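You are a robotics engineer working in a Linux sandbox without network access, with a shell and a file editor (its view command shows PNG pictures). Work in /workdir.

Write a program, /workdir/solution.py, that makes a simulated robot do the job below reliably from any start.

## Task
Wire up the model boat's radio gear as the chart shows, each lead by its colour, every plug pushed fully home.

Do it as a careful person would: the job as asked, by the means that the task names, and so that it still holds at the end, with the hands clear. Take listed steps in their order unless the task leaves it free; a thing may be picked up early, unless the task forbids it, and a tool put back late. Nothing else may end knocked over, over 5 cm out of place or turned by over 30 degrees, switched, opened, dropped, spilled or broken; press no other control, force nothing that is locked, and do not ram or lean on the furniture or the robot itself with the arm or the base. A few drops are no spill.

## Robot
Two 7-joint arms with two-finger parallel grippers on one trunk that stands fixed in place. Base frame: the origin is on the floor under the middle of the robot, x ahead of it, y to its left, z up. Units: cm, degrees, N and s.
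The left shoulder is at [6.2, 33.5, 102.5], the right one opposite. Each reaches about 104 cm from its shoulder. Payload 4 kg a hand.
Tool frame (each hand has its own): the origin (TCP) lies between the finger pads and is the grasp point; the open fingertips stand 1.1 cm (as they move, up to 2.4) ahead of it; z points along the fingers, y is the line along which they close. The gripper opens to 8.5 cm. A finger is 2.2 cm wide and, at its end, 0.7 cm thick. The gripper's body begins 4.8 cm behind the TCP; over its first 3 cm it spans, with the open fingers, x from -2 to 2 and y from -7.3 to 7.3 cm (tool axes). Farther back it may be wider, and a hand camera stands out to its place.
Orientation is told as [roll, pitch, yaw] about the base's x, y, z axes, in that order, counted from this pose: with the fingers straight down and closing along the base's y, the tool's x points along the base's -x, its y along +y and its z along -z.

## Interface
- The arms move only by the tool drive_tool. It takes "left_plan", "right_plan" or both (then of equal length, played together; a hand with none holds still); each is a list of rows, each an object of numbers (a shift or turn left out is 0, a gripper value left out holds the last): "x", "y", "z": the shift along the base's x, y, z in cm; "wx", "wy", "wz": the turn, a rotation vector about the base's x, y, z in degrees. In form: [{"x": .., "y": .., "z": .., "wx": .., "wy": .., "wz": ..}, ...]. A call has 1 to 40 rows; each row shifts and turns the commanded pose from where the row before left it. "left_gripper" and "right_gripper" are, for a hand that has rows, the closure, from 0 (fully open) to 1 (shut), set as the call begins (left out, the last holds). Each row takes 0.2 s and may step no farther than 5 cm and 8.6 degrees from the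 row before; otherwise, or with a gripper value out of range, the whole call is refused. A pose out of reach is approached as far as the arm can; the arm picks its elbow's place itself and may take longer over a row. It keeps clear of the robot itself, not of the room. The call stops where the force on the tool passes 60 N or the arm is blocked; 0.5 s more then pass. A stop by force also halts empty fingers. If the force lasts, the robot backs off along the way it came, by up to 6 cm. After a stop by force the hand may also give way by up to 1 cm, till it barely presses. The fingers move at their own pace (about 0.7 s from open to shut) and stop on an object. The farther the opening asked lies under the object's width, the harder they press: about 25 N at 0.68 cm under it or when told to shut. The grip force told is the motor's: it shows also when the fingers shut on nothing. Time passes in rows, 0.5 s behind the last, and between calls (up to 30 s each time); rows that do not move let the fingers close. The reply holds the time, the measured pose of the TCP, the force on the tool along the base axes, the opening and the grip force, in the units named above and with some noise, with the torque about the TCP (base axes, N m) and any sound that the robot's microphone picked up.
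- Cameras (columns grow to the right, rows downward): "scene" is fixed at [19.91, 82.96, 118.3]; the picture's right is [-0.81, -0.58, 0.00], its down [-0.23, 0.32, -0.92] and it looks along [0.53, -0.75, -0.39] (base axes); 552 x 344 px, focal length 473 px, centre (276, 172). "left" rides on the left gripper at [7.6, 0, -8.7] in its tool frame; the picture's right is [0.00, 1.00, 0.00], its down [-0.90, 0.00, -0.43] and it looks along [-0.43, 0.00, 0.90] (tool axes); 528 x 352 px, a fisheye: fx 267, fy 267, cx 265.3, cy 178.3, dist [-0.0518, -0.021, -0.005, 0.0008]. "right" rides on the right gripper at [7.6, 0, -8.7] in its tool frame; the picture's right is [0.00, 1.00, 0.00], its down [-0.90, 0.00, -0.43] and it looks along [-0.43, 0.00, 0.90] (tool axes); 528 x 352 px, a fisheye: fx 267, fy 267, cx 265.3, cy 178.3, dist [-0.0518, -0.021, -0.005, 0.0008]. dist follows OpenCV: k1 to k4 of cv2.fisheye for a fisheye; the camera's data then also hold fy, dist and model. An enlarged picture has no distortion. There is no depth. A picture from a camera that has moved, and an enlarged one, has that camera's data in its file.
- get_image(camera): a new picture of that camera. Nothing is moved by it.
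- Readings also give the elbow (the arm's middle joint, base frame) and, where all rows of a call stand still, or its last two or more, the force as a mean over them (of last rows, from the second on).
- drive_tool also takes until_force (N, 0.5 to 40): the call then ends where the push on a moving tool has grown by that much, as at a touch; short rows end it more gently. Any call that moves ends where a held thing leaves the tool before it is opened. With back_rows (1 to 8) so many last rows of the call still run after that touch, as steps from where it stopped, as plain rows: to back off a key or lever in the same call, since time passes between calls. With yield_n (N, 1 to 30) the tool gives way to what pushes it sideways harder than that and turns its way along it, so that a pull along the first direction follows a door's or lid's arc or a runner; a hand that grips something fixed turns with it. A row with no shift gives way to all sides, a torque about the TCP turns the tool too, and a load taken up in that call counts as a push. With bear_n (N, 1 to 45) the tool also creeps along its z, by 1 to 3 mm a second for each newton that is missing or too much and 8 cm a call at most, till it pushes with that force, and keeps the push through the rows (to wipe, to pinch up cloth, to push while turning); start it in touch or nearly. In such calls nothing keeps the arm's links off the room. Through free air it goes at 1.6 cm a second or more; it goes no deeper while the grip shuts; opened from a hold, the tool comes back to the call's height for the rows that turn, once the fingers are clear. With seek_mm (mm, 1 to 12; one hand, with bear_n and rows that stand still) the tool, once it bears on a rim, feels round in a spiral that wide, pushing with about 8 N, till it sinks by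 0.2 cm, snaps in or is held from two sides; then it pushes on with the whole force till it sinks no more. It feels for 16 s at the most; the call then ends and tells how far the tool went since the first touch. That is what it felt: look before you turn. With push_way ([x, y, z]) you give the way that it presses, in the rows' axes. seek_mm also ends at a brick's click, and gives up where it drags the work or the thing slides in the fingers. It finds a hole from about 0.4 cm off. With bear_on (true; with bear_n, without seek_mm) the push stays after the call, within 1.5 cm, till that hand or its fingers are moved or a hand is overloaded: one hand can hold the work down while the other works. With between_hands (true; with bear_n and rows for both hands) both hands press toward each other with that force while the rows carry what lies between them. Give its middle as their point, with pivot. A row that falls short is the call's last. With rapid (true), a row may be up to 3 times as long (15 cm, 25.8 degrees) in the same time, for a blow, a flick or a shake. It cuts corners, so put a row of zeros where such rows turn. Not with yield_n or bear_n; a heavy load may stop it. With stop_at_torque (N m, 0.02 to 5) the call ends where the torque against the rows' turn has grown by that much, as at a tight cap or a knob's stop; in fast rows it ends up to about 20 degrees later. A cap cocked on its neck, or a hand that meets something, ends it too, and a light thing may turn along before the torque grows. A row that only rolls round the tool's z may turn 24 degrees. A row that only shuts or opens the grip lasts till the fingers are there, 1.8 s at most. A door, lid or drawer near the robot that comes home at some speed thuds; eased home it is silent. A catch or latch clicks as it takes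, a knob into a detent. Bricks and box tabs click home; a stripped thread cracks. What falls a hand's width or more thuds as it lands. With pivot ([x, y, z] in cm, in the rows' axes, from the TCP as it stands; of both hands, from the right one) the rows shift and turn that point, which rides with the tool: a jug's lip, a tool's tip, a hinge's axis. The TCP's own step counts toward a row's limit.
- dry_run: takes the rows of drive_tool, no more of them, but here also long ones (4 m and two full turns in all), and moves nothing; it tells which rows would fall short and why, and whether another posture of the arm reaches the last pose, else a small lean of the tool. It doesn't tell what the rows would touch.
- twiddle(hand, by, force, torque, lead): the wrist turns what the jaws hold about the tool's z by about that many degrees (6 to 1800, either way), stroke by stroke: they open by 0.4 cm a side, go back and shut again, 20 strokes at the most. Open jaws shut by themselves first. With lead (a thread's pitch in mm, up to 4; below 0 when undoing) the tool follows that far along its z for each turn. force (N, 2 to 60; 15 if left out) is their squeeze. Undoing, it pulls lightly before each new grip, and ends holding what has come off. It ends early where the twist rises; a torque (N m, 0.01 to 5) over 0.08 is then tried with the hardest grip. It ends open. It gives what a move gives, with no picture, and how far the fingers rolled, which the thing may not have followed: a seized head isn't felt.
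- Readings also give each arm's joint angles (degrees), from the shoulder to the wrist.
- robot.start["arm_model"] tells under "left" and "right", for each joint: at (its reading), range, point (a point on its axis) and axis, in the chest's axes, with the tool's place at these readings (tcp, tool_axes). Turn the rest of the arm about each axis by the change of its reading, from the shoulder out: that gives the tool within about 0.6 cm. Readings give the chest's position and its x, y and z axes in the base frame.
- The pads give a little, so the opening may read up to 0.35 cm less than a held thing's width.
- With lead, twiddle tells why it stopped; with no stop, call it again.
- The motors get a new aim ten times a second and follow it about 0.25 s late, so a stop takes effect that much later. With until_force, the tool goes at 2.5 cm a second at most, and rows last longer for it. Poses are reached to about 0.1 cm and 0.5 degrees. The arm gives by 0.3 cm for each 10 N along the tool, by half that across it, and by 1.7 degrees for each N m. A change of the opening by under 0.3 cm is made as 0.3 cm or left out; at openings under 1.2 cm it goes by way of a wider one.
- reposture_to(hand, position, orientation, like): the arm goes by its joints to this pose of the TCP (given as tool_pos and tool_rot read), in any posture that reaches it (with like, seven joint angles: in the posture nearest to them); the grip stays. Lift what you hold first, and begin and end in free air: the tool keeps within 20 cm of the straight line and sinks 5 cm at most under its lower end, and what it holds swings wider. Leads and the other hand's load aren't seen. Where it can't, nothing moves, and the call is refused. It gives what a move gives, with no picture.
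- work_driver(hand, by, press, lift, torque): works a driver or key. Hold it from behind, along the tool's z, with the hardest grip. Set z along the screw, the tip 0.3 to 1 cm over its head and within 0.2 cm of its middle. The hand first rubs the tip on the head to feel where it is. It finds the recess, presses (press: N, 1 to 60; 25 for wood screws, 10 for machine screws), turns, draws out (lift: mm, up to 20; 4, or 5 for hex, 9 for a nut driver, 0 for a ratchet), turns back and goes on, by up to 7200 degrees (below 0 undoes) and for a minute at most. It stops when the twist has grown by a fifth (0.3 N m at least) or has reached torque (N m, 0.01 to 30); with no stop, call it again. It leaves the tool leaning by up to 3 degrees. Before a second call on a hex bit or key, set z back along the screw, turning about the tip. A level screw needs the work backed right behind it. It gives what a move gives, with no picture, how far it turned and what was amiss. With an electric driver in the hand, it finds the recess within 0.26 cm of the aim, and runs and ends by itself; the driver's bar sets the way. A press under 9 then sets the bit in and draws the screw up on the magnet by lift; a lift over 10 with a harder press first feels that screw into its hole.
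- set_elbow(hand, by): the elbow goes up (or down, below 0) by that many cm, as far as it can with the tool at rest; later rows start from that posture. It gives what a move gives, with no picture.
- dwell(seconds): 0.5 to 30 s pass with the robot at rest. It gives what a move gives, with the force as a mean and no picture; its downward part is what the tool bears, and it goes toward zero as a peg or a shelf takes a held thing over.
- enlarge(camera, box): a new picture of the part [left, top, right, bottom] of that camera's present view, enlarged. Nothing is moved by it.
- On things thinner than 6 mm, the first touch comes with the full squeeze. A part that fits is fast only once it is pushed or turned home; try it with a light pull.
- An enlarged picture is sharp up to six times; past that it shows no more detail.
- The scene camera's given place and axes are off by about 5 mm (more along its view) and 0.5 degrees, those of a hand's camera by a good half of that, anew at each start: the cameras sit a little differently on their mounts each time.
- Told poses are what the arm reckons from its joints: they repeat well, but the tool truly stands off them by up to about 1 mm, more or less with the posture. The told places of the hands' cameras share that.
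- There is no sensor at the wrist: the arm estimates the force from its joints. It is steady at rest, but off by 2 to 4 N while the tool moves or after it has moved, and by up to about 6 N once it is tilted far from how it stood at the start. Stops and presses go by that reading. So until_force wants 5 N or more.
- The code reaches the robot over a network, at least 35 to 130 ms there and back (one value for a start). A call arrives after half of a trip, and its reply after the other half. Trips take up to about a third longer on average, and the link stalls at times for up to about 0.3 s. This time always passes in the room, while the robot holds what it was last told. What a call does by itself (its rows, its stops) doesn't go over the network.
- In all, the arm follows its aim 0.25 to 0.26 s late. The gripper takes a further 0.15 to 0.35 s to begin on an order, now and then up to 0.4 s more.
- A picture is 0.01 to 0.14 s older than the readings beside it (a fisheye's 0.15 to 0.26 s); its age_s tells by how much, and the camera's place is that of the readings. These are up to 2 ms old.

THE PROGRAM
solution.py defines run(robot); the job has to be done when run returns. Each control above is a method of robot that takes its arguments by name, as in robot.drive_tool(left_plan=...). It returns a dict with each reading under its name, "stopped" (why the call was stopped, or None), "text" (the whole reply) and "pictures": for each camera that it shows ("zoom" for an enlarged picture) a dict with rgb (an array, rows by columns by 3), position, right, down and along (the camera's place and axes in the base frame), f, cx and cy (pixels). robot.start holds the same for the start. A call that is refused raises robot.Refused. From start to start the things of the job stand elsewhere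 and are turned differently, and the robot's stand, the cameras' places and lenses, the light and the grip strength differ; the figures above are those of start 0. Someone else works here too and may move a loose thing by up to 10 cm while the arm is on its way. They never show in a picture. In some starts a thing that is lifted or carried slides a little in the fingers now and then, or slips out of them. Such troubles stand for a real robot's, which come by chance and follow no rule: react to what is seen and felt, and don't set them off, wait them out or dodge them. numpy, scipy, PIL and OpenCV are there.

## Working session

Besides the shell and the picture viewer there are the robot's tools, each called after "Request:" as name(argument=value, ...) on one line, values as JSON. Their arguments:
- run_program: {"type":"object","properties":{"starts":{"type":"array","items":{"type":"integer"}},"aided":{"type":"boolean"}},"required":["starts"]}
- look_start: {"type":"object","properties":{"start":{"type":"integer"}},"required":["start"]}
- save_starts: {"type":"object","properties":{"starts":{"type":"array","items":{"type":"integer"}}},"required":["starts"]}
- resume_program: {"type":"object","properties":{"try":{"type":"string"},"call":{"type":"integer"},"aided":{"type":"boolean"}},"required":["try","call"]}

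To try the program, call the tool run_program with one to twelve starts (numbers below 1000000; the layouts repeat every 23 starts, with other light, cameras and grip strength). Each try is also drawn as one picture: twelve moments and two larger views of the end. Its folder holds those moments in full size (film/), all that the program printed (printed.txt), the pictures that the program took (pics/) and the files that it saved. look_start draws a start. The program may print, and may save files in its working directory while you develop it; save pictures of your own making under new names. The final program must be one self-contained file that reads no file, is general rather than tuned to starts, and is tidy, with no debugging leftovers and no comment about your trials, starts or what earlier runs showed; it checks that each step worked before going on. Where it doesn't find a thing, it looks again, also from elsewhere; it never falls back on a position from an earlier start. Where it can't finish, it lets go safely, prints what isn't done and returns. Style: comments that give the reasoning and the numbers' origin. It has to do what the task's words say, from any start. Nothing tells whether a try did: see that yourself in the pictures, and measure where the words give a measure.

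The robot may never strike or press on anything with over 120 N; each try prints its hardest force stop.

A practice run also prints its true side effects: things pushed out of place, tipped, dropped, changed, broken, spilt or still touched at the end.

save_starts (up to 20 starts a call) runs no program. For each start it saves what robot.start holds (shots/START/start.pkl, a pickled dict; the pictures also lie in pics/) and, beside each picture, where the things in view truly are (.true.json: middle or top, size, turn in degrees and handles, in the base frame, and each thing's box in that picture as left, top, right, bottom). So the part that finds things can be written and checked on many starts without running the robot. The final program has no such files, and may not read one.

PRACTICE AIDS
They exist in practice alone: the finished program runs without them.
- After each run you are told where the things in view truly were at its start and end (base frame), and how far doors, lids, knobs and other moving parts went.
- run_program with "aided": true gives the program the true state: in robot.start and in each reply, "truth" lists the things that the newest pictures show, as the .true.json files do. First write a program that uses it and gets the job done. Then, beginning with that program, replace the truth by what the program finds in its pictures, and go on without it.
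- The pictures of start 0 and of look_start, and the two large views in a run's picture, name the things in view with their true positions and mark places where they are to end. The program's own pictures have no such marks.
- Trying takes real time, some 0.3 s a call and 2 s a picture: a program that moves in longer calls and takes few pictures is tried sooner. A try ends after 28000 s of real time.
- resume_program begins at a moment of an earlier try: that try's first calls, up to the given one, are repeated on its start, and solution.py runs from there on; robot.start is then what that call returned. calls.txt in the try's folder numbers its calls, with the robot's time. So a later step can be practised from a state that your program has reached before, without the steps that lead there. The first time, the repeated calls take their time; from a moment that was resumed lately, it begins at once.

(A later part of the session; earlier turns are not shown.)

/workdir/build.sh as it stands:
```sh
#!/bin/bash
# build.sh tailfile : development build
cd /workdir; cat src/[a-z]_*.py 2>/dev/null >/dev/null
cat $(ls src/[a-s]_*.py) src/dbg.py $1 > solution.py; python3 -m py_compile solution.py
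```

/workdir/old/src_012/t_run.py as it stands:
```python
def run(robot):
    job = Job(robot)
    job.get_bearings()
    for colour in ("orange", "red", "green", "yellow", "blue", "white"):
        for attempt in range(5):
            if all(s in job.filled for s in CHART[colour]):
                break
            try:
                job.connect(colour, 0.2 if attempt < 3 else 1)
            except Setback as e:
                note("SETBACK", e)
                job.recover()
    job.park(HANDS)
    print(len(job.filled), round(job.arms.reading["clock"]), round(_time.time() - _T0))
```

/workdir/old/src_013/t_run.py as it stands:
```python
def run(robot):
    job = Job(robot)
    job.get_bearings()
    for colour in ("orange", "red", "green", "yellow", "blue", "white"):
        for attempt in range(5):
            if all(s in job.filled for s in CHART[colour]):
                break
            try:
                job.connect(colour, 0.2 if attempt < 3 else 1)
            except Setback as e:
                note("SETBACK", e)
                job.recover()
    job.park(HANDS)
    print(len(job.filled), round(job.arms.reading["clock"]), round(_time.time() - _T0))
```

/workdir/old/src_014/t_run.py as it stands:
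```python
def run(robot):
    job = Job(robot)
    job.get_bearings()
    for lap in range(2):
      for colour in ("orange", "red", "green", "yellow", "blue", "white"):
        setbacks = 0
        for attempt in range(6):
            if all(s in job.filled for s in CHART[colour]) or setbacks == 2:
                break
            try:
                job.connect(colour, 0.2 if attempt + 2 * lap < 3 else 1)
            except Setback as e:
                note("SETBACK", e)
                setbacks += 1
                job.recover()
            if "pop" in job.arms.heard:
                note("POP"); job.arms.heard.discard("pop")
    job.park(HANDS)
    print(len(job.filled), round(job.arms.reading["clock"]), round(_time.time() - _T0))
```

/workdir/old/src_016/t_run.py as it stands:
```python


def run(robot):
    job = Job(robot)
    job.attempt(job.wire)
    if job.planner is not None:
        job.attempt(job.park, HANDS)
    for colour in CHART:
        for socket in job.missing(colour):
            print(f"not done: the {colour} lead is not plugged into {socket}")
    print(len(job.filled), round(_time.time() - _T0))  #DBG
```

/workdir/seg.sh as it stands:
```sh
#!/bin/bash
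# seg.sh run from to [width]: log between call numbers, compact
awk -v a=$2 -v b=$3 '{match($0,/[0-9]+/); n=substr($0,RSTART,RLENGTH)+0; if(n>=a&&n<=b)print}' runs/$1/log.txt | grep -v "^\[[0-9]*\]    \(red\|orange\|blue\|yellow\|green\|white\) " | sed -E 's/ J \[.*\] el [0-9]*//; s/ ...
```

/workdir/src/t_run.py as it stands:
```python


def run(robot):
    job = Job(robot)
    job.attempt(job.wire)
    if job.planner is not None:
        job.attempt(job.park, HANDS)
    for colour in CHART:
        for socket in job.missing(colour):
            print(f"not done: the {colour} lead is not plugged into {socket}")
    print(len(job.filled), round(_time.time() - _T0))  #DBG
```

```bash
cd /workdir && for k in 1 2 3 6 7 9; do echo "=== $k"; grep -v '^  <' runs/021_start$k/log.txt | grep -E "CONNECT|SHIFT|LAYOUT|WAIT|REPLUG|SETBACK|FETCH|POP|flipped|trouble|FORCED|hang" | sed 's/   */ /g; s/\[ /[/g' | cut -c1-170; done
```

```text
=== 1
[57] CONNECT blue CONTROLLER MOTOR left [72.83 11.18 74.64 352.42 0. ] 0 [([73.0, 11.1, 74.6], -98.0, 90), ([72.2, 5.7, 74.6], -98.0, 90)]
[102] FORCED blue [([60.8, 12.8, 79.1], -96.0, 1), ([69.8, 3.8, 74.7], -14.0, 90)]
[108] LAYOUT CONTROLLER MOTOR [76.22 24.77 74.64 -142.19 0. ]
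[122] hang [([74.8, 18.7, 106.6], -13.0, 63), ([75.4, 23.3, 78.7], 170.0, 3)]
[125] hang [([74.4, 16.8, 97.5], -11.0, 63), ([74.0, 23.9, 75.8], 166.0, 42)]
[129] hang [([70.7, 0.6, 87.1], -11.0, 65), ([76.4, 24.4, 74.7], 159.0, 90)]
[157] CONNECT blue MOTOR IN left [75.66 24.68 74.64 244.18 0. ] 14 [([60.8, 12.8, 79.1], -93.0, 1), ([75.8, 24.7, 74.7], -25.0, 90)]
[194] CONNECT yellow RECEIVER SPEED right [79.88 -18.37 74.64 335.26 0. ] -8 [([82.0, -13.2, 74.6], -115.0, 90), ([79.6, -18.2, 74.6], -115.0, 90)]
[243] FORCED yellow [([76.2, -9.6, 74.9], -105.0, 71), ([60.8, -6.4, 78.7], -89.0, 0)]
[249] LAYOUT RECEIVER SPEED [77.26 -17.03 74.64 147.59 0. ]
[263] hang [([77.2, -15.2, 80.0], 45.0, 18), ([75.6, -10.9, 106.4], -168.0, 60)]
[266] hang [([78.7, -14.9, 75.0], 81.0, 68), ([75.1, -8.9, 97.3], -169.0, 60)]
[270] hang [([77.1, -14.6, 74.9], 4.0, 71), ([70.8, 7.4, 86.9], -169.0, 64)]
[297] CONNECT yellow CONTROLLER SIGNAL right [77.28 -14.12 74.64 164.41 0. ] 14 [([77.5, -14.2, 74.7], 74.0, 90), ([60.8, -6.4, 78.7], -91.0, 0)]
[334] CONNECT red FUSE IN left [79.36 20.78 74.64 332.69 0. ] -4 [([79.5, 20.8, 74.6], -118.0, 90), ([76.9, 15.9, 74.6], -118.0, 90)]
[380] FORCED red [([60.8, 27.8, 79.1], -68.0, 0), ([75.1, 17.7, 74.7], 8.0, 90)]
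[386] LAYOUT FUSE IN [79.22 17.37 74.64 150.48 0. ]
[400] hang [([77.1, 23.5, 106.4], -155.0, 58), ([78.9, 20.9, 79.2], 73.0, 14)]
[403] hang [([76.4, 25.3, 97.4], -157.0, 62), ([80.1, 21.9, 75.1], 78.0, 66)]
[407] hang [([70.7, 41.6, 87.1], -157.0, 62), ([70.9, 17.8, 74.7], -23.0, 90)]
[444] FETCH red [70.7 19.97 74.64 74.93 0. ] 10
[466] CONNECT red BATTERY OUT left [73.31 13.96 74.64 81.79 0. ] 14 [([60.8, 27.8, 79.1], -67.0, 0), ([73.5, 13.9, 74.7], -8.0, 90)]
[501] CONNECT green SERVO IN right [72.49 -31.87 74.64 395.53 0. ] 10 [([72.3, -32.0, 74.6], -55.0, 90), ([75.4, -36.6, 74.6], -55.0, 90)]
[535] FORCED green [([60.8, -22.6, 79.3], -93.0, 1), ([74.7, -36.6, 74.7], 15.0, 90)]
[541] LAYOUT SERVO IN [77.26 -12.13 74.64 -147.47 0. ]
[554] hang [([75.6, -18.4, 106.4], -15.0, 58), ([76.2, -14.1, 78.9], 155.0, 5)]
[557] hang [([75.1, -20.4, 97.4], -13.0, 61), ([75.8, -12.6, 75.8], 154.0, 46)]
[561] hang [([70.6, -36.3, 87.0], -13.0, 61), ([76.6, -14.7, 74.7], 136.0, 90)]
=== 2
[61] SHIFT green right [72.5 -36.42 74.67 354.65 0. ] -15 to [79.3 -39.41 74.67 354.65 0. ]
[79] CONNECT green SERVO IN right [73.03 -30.92 74.67 354.55 0. ] 0 [([72.7, -31.0, 74.7], -96.0, 90), ([77.9, -39.9, 74.6], -86.0, 90)]
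[124] FORCED green [([60.8, -32.6, 79.3], -62.0, 0), ([75.3, -37.1, 74.7], 27.0, 90)]
[130] LAYOUT SERVO IN [77.3 -42.99 74.67 147.55 0. ]
[143] hang [([75.5, -36.9, 106.5], -157.0, 57), ([76.5, -41.0, 79.0], 8.0, 4)]
[146] hang [([75.0, -35.0, 97.5], -161.0, 60), ([78.4, -41.4, 75.8], 8.0, 46)]
[150] hang [([70.6, -18.6, 87.1], -160.0, 60), ([76.5, -40.6, 74.7], 7.0, 90)]
[177] CONNECT green RECEIVER RUDDER right [75.89 -40.35 74.67 117.08 0. ] 14 [([60.8, -32.6, 79.3], -62.0, 0), ([76.0, -40.7, 74.7], 27.0, 90)]
[212] CONNECT blue CONTROLLER MOTOR left [73.27 0.09 74.67 337.77 0. ] -8 [([73.2, 0.0, 74.6], -113.0, 90), ([71.0, -5.1, 74.6], -113.0, 90)]
[257] FORCED blue [([60.8, 2.8, 79.1], -99.0, 1), ([69.6, -7.0, 74.7], -13.0, 90)]
[263] LAYOUT CONTROLLER MOTOR [75.28 16.41 74.67 -137.02 0. ]
[277] hang [([74.2, 10.4, 106.3], -12.0, 61), ([74.5, 14.8, 78.5], 179.0, 3)]
[280] hang [([73.7, 8.3, 97.5], -10.0, 61), ([72.9, 15.2, 75.8], 173.0, 42)]
[284] hang [([70.8, -7.8, 87.0], -11.0, 65), ([74.2, 14.3, 74.7], 164.0, 90)]
[315] FETCH blue [73.59 14.72 74.67 259.95 0. ] 10
[337] CONNECT blue MOTOR IN left [76.39 17.84 74.67 250.48 0. ] 14 [([60.8, 2.8, 79.1], -99.0, 0), ([76.4, 17.7, 74.7], -19.0, 90)]
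[372] CONNECT red FUSE IN left [76.89 13.35 74.67 26.79 0. ] -4 [([76.9, 13.2, 74.6], -63.0, 90), ([79.4, 8.2, 74.6], -63.0, 90)]
[417] FORCED red [([60.8, 17.8, 79.1], -89.0, 0), ([77.7, 7.8, 74.7], 32.0, 90)]
[423] LAYOUT FUSE IN [77.28 28.51 74.67 -147.51 0. ]
[437] hang [([75.8, 22.4, 106.5], -18.0, 58), ([76.5, 26.2, 78.9], 178.0, 4)]
[440] hang [([75.1, 20.6, 97.5], -16.0, 59), ([75.3, 27.1, 75.7], 174.0, 43)]
[444] hang [([70.8, 4.3, 87.0], -16.0, 60), ([75.4, 25.9, 75.0], 172.0, 73)]
[475] FETCH red [75.37 26.95 74.82 247.64 6.84] 10
[503] LAYOUT FUSE IN [77.28 7.51 74.67 147.55 0. ]
[516] hang [([75.7, 13.4, 106.3], -162.0, 54), ([76.8, 10.9, 79.2], 45.0, 2)]
[519] hang [([75.1, 15.4, 97.4], -164.0, 58), ([77.4, 11.9, 75.4], 34.0, 54)]
[523] hang [([70.6, 31.8, 87.0], -164.0, 59), ([77.2, 10.8, 74.7], 23.0, 90)]
[554] CONNECT red BATTERY OUT left [76.32 11.24 74.67 133.95 0. ] 14 [([60.8, 17.8, 79.1], -90.0, 0), ([76.4, 11.1, 74.7], 44.0, 90)]
=== 3
[62] SHIFT green right [72.93 -28.93 74.63 367.04 0. ] -15 to [78.24 -31.92 74.63 367.04 0. ]
[81] CONNECT green SERVO IN right [72.3 -23.43 74.63 366.18 0. ] 0 [([72.0, -23.5, 74.7], -84.0, 90), ([78.0, -32.2, 74.7], -67.0, 90)]
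[127] FORCED green [([60.8, -22.6, 79.3], -89.0, 1), ([76.9, -30.6, 74.7], 25.0, 90)]
[133] LAYOUT SERVO IN [75.22 -9.04 74.63 -136.97 0. ]
[146] hang [([74.2, -15.3, 106.5], -8.0, 57), ([74.1, -11.5, 79.1], 166.0, 5)]
[149] hang [([73.7, -17.1, 97.5], -7.0, 60), ([73.3, -9.9, 75.8], 164.0, 45)]
[153] hang [([70.6, -33.2, 87.0], -6.0, 60), ([73.6, -11.8, 74.9], 129.0, 71)]
[181] FETCH green [73.37 -11.42 75.09 214.32 22.97] 10
[202] CONNECT green RECEIVER RUDDER right [75. -8.11 74.63 198.53 0. ] 14 [([60.8, -22.6, 79.3], -89.0, 0), ([75.3, -8.1, 74.7], 108.0, 90)]
[250] SHIFT blue left [72.67 5.72 74.63 344.99 0. ] -12 to [79.2 5.73 74.63 344.99 0. ]
[272] CONNECT blue CONTROLLER MOTOR left [74.3 11.05 74.63 345.7 0. ] -4 [([74.5, 11.0, 74.7], -105.0, 90), ([78.4, 5.6, 74.6], -114.0, 90)]
[318] FORCED blue [([60.7, 12.8, 79.1], -108.0, 2), ([74.4, 3.7, 74.7], 8.0, 90)]
[324] LAYOUT CONTROLLER MOTOR [76.17 24.86 74.63 -142.18 0. ]
[338] hang [([74.8, 18.6, 106.5], -20.0, 58), ([75.2, 23.1, 78.9], -175.0, 3)]
[341] hang [([74.4, 16.7, 97.4], -18.0, 59), ([73.9, 23.4, 75.7], -178.0, 45)]
[345] hang [([70.7, 0.6, 87.1], -18.0, 60), ([76.4, 24.4, 74.7], 160.0, 90)]
[373] CONNECT blue MOTOR IN left [75.58 24.61 74.63 244.95 0. ] 14 [([60.8, 12.8, 79.1], -102.0, 1), ([75.8, 24.6, 74.7], -25.0, 90)]
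[408] CONNECT red FUSE IN left [78.73 20.92 74.63 9.05 0. ] -4 [([79.0, 20.9, 74.7], -81.0, 90), ([79.8, 15.4, 74.7], -81.0, 90)]
[454] FORCED red [([60.8, 27.8, 79.1], -72.0, 0), ([76.9, 17.1, 74.7], 29.0, 90)]
[460] LAYOUT FUSE IN [76.16 39.96 74.63 -142.18 0. ]
[474] hang [([74.8, 33.8, 106.3], -12.0, 58), ([75.4, 37.9, 79.3], 174.0, 8)]
[477] hang [([74.5, 31.9, 97.4], -10.0, 60), ([74.5, 38.7, 75.9], 169.0, 34)]
[481] hang [([70.9, 15.6, 87.0], -10.0, 60), ([75.7, 37.2, 74.8], 177.0, 81)]
[508] CONNECT red BATTERY OUT left [74.02 37.74 74.63 236.97 0. ] 14 [([60.8, 27.8, 79.1], -68.0, 1), ([74.3, 37.8, 74.7], -33.0, 90)]
[544] CONNECT yellow RECEIVER SPEED right [72.94 -13.72 74.63 25.72 0. ] 0 [([72.7, -13.9, 74.6], -64.0, 90), ([75.2, -18.9, 74.7], -64.0, 90)]
=== 6
[55] CONNECT green RECEIVER RUDDER right [76.05 -28.16 74.65 358.12 0. ] 0 [([75.8, -28.1, 74.6], -92.0, 90), ([75.7, -33.7, 74.6], -92.0, 90)]
[101] FORCED green [([60.8, -20.8, 78.7], -86.0, 0), ([73.7, -34.3, 74.7], 8.0, 90)]
[107] LAYOUT RECEIVER RUDDER [77.23 -10.45 74.65 -147.58 0. ]
[120] hang [([75.6, -16.7, 106.4], -13.0, 55), ([76.4, -14.1, 79.1], 150.0, 7)]
[123] hang [([75.0, -18.5, 97.5], -11.0, 59), ([76.1, -11.4, 75.7], 152.0, 48)]
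[127] hang [([70.7, -34.9, 87.1], -11.0, 59), ([77.3, -13.1, 74.7], 166.0, 88)]
[154] CONNECT green SERVO IN right [76.38 -12.89 74.65 241.89 0. ] 14 [([60.8, -20.8, 78.7], -86.0, 0), ([76.5, -12.6, 74.7], -28.0, 90)]
[189] WAIT yellow
[196] CONNECT red BATTERY OUT left [73.22 16.18 74.65 23.92 0. ] 0 [([73.3, 16.1, 74.6], -66.0, 90), ([75.6, 11.0, 74.6], -65.0, 90)]
[241] FORCED red [([60.8, 25.2, 79.5], -76.0, 0), ([74.4, 11.4, 74.7], 15.0, 90)]
[247] LAYOUT BATTERY OUT [77.27 35.8 74.65 -147.58 0. ]
[261] hang [([75.6, 29.6, 106.5], -19.0, 59), ([77.3, 32.8, 79.0], 152.0, 5)]
[264] hang [([75.1, 27.7, 97.6], -17.0, 61), ([76.7, 34.5, 75.7], 149.0, 44)]
[268] hang [([70.6, 11.4, 87.2], -16.0, 60), ([79.6, 35.1, 74.7], 158.0, 90)]
[303] CONNECT red FUSE IN left [78.38 33.96 74.65 219.65 0. ] 14 [([60.8, 25.2, 79.5], -82.0, 0), ([78.5, 33.9, 74.7], -55.0, 87)]
[346] SHIFT white right [72.37 -18.19 74.65 -5. 0. ] -15 to [77.23 -13.7 74.65 -5. 0. ]
[365] CONNECT white RECEIVER LIGHT right [72.93 -22.76 74.65 4.81 0. ] 0 []
[411] FORCED white []
[417] LAYOUT RECEIVER LIGHT [77.21 -35.85 74.65 147.48 0. ]
[430] hang []
[433] hang []
[437] hang []
[464] CONNECT white MAST LIGHT IN right [78.43 -31.4 74.65 147.52 0. ] 14 []
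[500] CONNECT blue MOTOR IN right [78.82 -6.11 74.65 9.02 0. ] -12 [([77.9, -0.6, 74.6], -81.0, 90), ([78.8, -6.1, 74.6], -81.0, 90)]
=== 7
[56] CONNECT blue CONTROLLER MOTOR left [77.98 19.19 74.58 348.39 0. ] -4 [([77.9, 19.4, 74.6], -102.0, 90), ([76.8, 14.0, 74.6], -102.0, 90)]
[102] FORCED blue [([60.8, 22.8, 79.1], -75.0, 0), ([75.0, 14.4, 74.7], 17.0, 90)]
[108] LAYOUT CONTROLLER MOTOR [75.25 9.1 74.58 136.93 0. ]
[121] hang [([74.2, 15.3, 106.5], -164.0, 58), ([75.4, 12.9, 79.2], 60.0, 9)]
[124] hang [([73.8, 17.3, 97.5], -165.0, 61), ([77.1, 13.4, 75.2], 65.0, 62)]
[128] hang [([70.7, 33.3, 86.9], -166.0, 61), ([71.1, 9.5, 75.1], -5.0, 67)]
[155] FETCH blue [70.02 9.87 74.7 83.66 5.52] 10
[177] CONNECT blue MOTOR IN left [73.89 9.26 74.58 97.71 0. ] 10 [([60.8, 22.8, 79.1], -76.0, 1), ([73.9, 9.5, 74.7], 8.0, 90)]
[214] CONNECT orange CONTROLLER POWER left [73.44 42.99 74.58 23.4 0. ] 0 [([73.3, 43.2, 74.6], -66.0, 90), ([75.5, 38.1, 74.6], -66.0, 90)]
[262] FORCED orange [([60.8, 27.2, 79.1], -73.0, 1), ([72.7, 36.1, 74.7], -20.0, 90)]
[268] LAYOUT CONTROLLER POWER [77.31 37.49 74.58 -147.65 0. ]
[281] hang [([75.7, 31.7, 106.6], -17.0, 59), ([77.3, 35.0, 79.1], 130.0, 5)]
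[284] hang [([75.2, 29.7, 97.4], -15.0, 60), ([77.4, 37.0, 75.9], 130.0, 37)]
[288] hang [([70.8, 13.3, 87.1], -15.0, 60), ([78.5, 36.7, 74.7], 156.0, 90)]
[315] CONNECT orange FUSE OUT left [78.03 36.84 74.58 216.79 0. ] 14 [([60.8, 27.2, 79.1], -73.0, 0), ([78.0, 37.1, 74.7], -154.0, 87)]
[351] CONNECT red FUSE IN left [77.8 30.86 74.58 34.78 0. ] 0 [([77.7, 31.1, 74.7], -55.0, 90), ([80.8, 26.5, 74.6], -56.0, 90)]
[399] FORCED red [([60.8, 37.8, 79.1], -103.0, 1), ([78.0, 28.0, 75.1], 63.0, 66)]
[405] LAYOUT FUSE IN [77.33 48.19 74.58 -147.65 0. ]
[418] hang [([75.7, 42.4, 106.6], -15.0, 57), ([76.8, 46.2, 80.5], 143.0, 20)]
[421] hang [([75.2, 40.7, 97.5], -14.0, 60), ([78.6, 46.5, 75.3], 119.0, 59)]
[425] hang [([70.8, 24.3, 87.1], -14.0, 60), ([77.1, 45.0, 75.1], -174.0, 66)]
[452] CONNECT red BATTERY OUT left [78.15 44.46 74.58 204.73 0. ] 14 [([60.8, 37.8, 79.1], -103.0, 1), ([78.1, 44.7, 74.7], 115.0, 90)]
[488] CONNECT white RECEIVER LIGHT left [79.19 1.25 74.58 332.27 0. ] -15 []
[516] trouble: the white plug does not go into RECEIVER LIGHT
[523] SETBACK the white plug does not go into RECEIVER LIGHT
[529] WAIT white
[543] SHIFT green right [74.5 -22.09 74.58 322.96 0. ] -15 to [78.19 -22.1 74.58 322.96 0. ]
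[562] CONNECT green SERVO IN right [71.14 -26.46 74.58 322.57 0. ] 14 [([78.1, -21.9, 74.6], -129.0, 90), ([71.0, -26.2, 74.7], -127.0, 90)]
=== 9
[56] CONNECT blue CONTROLLER MOTOR left [73.24 5.67 74.63 344.81 0. ] -4 [([73.2, 5.8, 74.6], -106.0, 90), ([71.7, 0.4, 74.6], -106.0, 90)]
[104] FORCED blue [([60.8, 7.8, 79.1], -107.0, 2), ([69.9, 0.7, 74.7], -15.0, 90)]
[110] LAYOUT CONTROLLER MOTOR [77.17 -2.76 74.63 147.61 0. ]
[123] hang [([75.5, 3.4, 106.7], -161.0, 50), ([75.9, -0.6, 79.6], 20.0, 5)]
[126] hang [([75.1, 5.3, 97.6], -163.0, 54), ([78.0, -0.3, 75.8], 24.0, 40)]
[130] hang [([70.6, 21.8, 87.2], -164.0, 57), ([76.7, 0.9, 74.7], 6.0, 90)]
[160] CONNECT blue MOTOR IN left [75.7 0.69 74.63 122.25 0. ] 14 [([60.8, 7.8, 79.1], -105.0, 0), ([76.0, 0.7, 74.7], 32.0, 90)]
[204] SHIFT white right [73.69 -15.41 74.63 344.13 0. ] -15 to [80.19 -16.9 74.63 344.13 0. ]
[222] CONNECT white RECEIVER LIGHT right [75.25 -10.1 74.63 344.09 0. ] -4 []
[268] FORCED white []
[274] LAYOUT RECEIVER LIGHT [77.18 -9.86 74.63 -147.45 0. ]
[287] hang []
[290] hang []
[294] hang []
[329] CONNECT white MAST LIGHT IN right [73.9 -12.78 74.63 226.19 0. ] 10 []
[371] SHIFT yellow right [72.15 -25.07 74.63 348.43 0. ] -15 to [77.21 -28.07 74.63 348.43 0. ]
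[390] CONNECT yellow RECEIVER SPEED right [73.25 -19.73 74.63 347.17 0. ] 0 [([73.0, -19.6, 74.7], -103.0, 90), ([76.9, -28.0, 74.6], -93.0, 90)]
[436] FORCED yellow [([60.8, -11.4, 78.7], -90.0, 0), ([75.0, -27.1, 74.7], 18.0, 90)]
[442] LAYOUT RECEIVER SPEED [77.17 -1.06 74.63 -147.45 0. ]
[455] hang [([75.7, -7.0, 106.3], -26.0, 53), ([77.3, -3.2, 79.0], 145.0, 5)]
[458] hang [([75.1, -8.9, 97.3], -22.0, 56), ([77.7, -1.4, 75.7], 146.0, 48)]
[462] hang [([70.6, -25.3, 86.9], -22.0, 57), ([77.9, -3.0, 74.9], -147.0, 72)]
[489] CONNECT yellow CONTROLLER SIGNAL right [77.11 -2.82 74.63 219.78 0. ] 14 [([60.8, -11.4, 78.7], -91.0, 1), ([77.3, -2.6, 74.7], -51.0, 90)]
[533] SHIFT red left [74.8 10.97 74.63 1.68 0. ] -15 to [77.16 7.98 74.63 1.68 0. ]
[551] CONNECT red FUSE IN left [74.67 16.54 74.63 0.74 0. ] 0 [([74.9, 16.6, 74.7], -89.0, 90), ([77.3, 8.0, 74.6], -83.0, 90)]
```

```bash
cd /workdir && ./seg.sh 021_start7 484 531 170; ./seg.sh 021_start1 50 58 200
```

```text
 <485> l n=7 [80.42,12.99,94.53] [0.2,20.0,166.9] F [3.3,2.2,-0.2] g 8.53 0.1 
 <487> l n=9 [76.41,-4.64,94.48] [0.2,19.9,167.0] F [1.0,0.9,0.1] g 8.53 0.1 
[488] option left [79.19 1.25 74.58 332.27 0. ] (-15,array([-0.37,0. ,1.96])) 8.0 clutter 0.0
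[488] option right [79.19 1.25 74.58 332.27 0. ] (-28,array([-0.29,-0.45,2.14])) 21.8 clutter 0.0
[488] option left [81.75 6.15 74.58 332.2 0. ] (-15,array([-0.37,0. ,1.96])) 8.0 clutter 0.0
[488] option right [81.75 6.15 74.58 332.2 0. ] None inf clutter 0.0
[488] CONNECT white RECEIVER LIGHT left [79.19 1.25 74.58 332.27 0. ] -15 []
 <489> l n=8 [78.38,1.79,86.16] [-0.3,15.2,152.2] F [2.4,3.2,-0.6] g 2.56 0.1 
 <490> l n=15 [78.33,1.79,79.96] [0.0,14.8,152.2] F [1.6,1.7,0.1] g 2.56 0.0 
[491] close 1.0 [-0.07 0.01 -0. -0. 0. ]
 <492> l n=6 [78.74,1.55,78.26] [0.0,14.8,152.2] F [1.2,0.1,2.1] g 2.56 0.0 
 <493> l n=11 [79.14,1.4,76.66] [0.2,15.6,152.3] F [2.7,1.5,5.9] g 2.56 0.4 
[493] touch 0.17
 <494> l n=1 [79.19,1.36,76.71] [0.3,15.4,152.4] F [2.9,1.3,4.9] g 1.3 31.5 
 <495> l n=8 [79.14,1.45,79.18] [-0.2,15.2,152.3] F [3.4,1.7,-0.8] g 1.3 31.5 
[496] hold 0.52 [-0.51 0. 2.05] -15.4 => [-0.53 0.05 2.06] -15.2 
 <497> l n=7 [77.17,0.0,87.14] [-0.2,15.2,152.2] F [1.7,2.6,-0.2] g 1.3 31.6 
[497] wall [4.2 -11.9 2.5] -18 58
 <498> l n=7 [70.09,-5.57,89.29] [0.4,8.1,148.8] F [3.0,0.3,0.7] g 1.3 31.5 
 <499> 875.8 set_e l n=0 [70.09,-5.57,89.3] [0.4,8.2,148.8] F [3.1,0.2,0.7] g 1.3 31.5 
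 <500> l n=10 [66.87,-3.5,88.63] [-0.4,59.8,148.2] F [2.2,4.7,0.5] g 1.3 31.8 
 <501> l n=4 [66.66,-1.59,87.99] [-0.3,58.2,161.8] F [3.9,4.4,0.3] g 1.3 31.7 
 <502> l n=20 [65.98,-1.32,79.67] [0.1,57.8,161.7] F [2.5,4.6,0.1] g 1.3 31.6 
 <503> l n=1 [65.99,-1.31,79.67] [0.1,57.8,161.7] F [2.5,4.4,0.2] g 1.3 31.5 
 <504> l n=3 [65.58,-1.12,79.77] [0.1,58.1,161.8] F [6.0,1.6,-0.8] g 1.3 31.7 
 <505> l n=3 [65.32,-0.96,80.05] [0.2,58.9,161.9] F [12.0,0.3,-0.6] g 1.3 31.7 
 <506> l n=3 [64.86,-0.71,80.26] [0.2,59.3,162.0] F [12.6,0.0,1.2] g 1.3 31.8 
 <507> l n=3 [64.05,-0.41,80.32] [0.1,58.9,162.0] F [10.5,2.3,5.2] g 1.3 31.5 
[507] swivel 2.71 -0.18 [8. -2.1 5. ]
 <508> l n=5 [65.67,-1.33,80.29] [0.1,57.8,161.7] F [2.0,1.8,-0.1] g 1.3 31.7 
[509] hold 0.61 [-0.53 0.05 2.34] 15.0 => [-0.78 0.03 2.46] 18.7 
 <510> l n=6 [66.71,-1.49,88.06] [0.1,58.0,162.2] F [2.8,4.1,-0.8] g 1.3 31.4 
 <511> l n=6 [60.9,-4.74,88.64] [0.3,69.9,160.1] F [2.7,5.0,0.2] g 1.3 30.8 
[512] hold 0.56 [-0.78 0.03 2.46] 18.7 => [-0.27 0.06 2.41] 34.9 
 <513> l n=4 [60.64,-5.48,89.65] [0.3,69.9,160.1] F [2.8,2.3,-0.4] g 1.3 31.0 
[514] hold 0.57 [-0.78 0.03 2.46] 18.7 => [-0.27 0.05 2.41] 35.2 
 <515> l n=4 [60.38,-6.24,90.71] [0.3,69.9,160.1] F [3.4,3.6,0.4] g 1.3 31.4 
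[516] hold 0.56 [-0.78 0.03 2.46] 18.7 => [-0.27 0.06 2.41] 35.2 
[516] trouble: the white plug does not go into RECEIVER LIGHT
 <517> l n=14 [63.59,-8.62,95.85] [0.0,12.1,143.7] F [1.5,2.8,0.9] g 1.3 31.1 
 <518> l n=11 [74.35,4.76,86.13] [-0.2,15.1,152.2] F [2.5,0.4,-0.9] g 1.3 31.6 
 <519> l n=15 [74.52,4.81,79.92] [0.1,14.6,152.3] F [1.8,0.7,-0.8] g 1.3 31.5 
 <520> l n=19 [75.32,4.32,77.71] [-0.1,15.0,152.2] F [3.4,1.4,3.0] g 1.3 31.5 STOP 
 <521> l n=1 [75.21,4.3,77.71] [-0.1,15.0,152.2] F [3.4,1.5,2.4] g 1.3 31.1 
 <522> l n=1 [75.26,4.33,77.73] [0.2,15.1,152.2] F [1.8,1.0,2.5] g 2.56 0.0 
 <523> l n=10 [75.26,4.3,95.89] [-0.1,12.0,152.2] F [0.2,2.7,0.6] g 2.56 0.1 
[523] SETBACK the white plug does not go into RECEIVER LIGHT
 <524> l n=6 [64.73,8.45,94.54] [-0.1,20.0,167.0] F [2.7,1.8,1.5] g 8.5 0.1 
 <526> l n=8 [78.48,14.48,94.41] [0.2,20.2,167.2] F [0.6,2.7,-0.9] g 8.5 0.1 
 <528> l n=8 [74.48,-3.02,94.54] [-0.3,20.0,167.2] F [1.5,0.5,0.0] g 8.5 0.1 
[529] option left [74.67 4.02 74.58 206.51 0. ] (14,array([-0.38,0. ,2.14])) 0.0 clutter 0.42
[529] option right [74.67 4.02 74.58 206.51 0. ] (14,array([-0.38,0. ,2.14])) 0.0 clutter 0.42
[529] WAIT white
 <530> l n=20 [53.56,44.2,103.09] [0.5,11.2,178.3] F [2.0,-0.1,0.0] g 8.5 0.0 
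 <531> l n=5 [50.17,51.97,103.91] [0.2,9.9,180.0] F [1.6,2.0,-1.0] g 8.5 0.1 
[50] ORDER ['blue','yellow','red','green','orange','white']
 <51> r n=15 [49.97,-51.93,104.01] [0.0,10.2,-179.9] F [0.7,1.5,0.6] g 8.53 0.0 
 <52> l n=17 [58.51,11.48,94.58] [-0.2,19.7,167.7] F [0.2,-0.3,1.2] g 8.53 0.1 
 <54> l n=8 [72.16,17.83,94.54] [0.2,20.0,167.9] F [-0.5,-1.0,0.1] g 8.53 0.1 
 <56> l n=9 [68.39,0.16,94.51] [0.0,20.0,168.0] F [1.1,0.1,1.3] g 8.53 0.1 
[57] option left [72.83 11.18 74.64 352.42 0. ] (0,array([-0.46,0. ,1.79])) 5.0 clutter 0.0
[57] option right [72.83 11.18 74.64 352.42 0. ] (-24,array([-0.32,0. ,2.08])) 19.0 clutter 0.0
[57] option left [72.09 5.69 74.64 -6.67 0. ] (0,array([-0.46,0. ,1.79])) 5.0 clutter 0.0
[57] option right [72.09 5.69 74.64 -6.67 0. ] None inf clutter 0.0
[57] CONNECT blue CONTROLLER MOTOR left [72.83 11.18 74.64 352.42 0. ] 0 [([73.0,11.1,74.6],-98.0,90),([72.2,5.7,74.6],-98.0,90)]
 <58> l n=9 [73.31,11.23,86.24] [-0.1,0.1,172.5] F [0.0,0.5,0.4] g 2.48 0.1 
```

```bash
cd /workdir && ./build.sh src/t_run.py && rm -rf old/src_022 && cp -r src old/src_022 && nproc && df -h . | tail -1
```

```text
2
/dev/vda        252G  4.5G   77G   6% /
```

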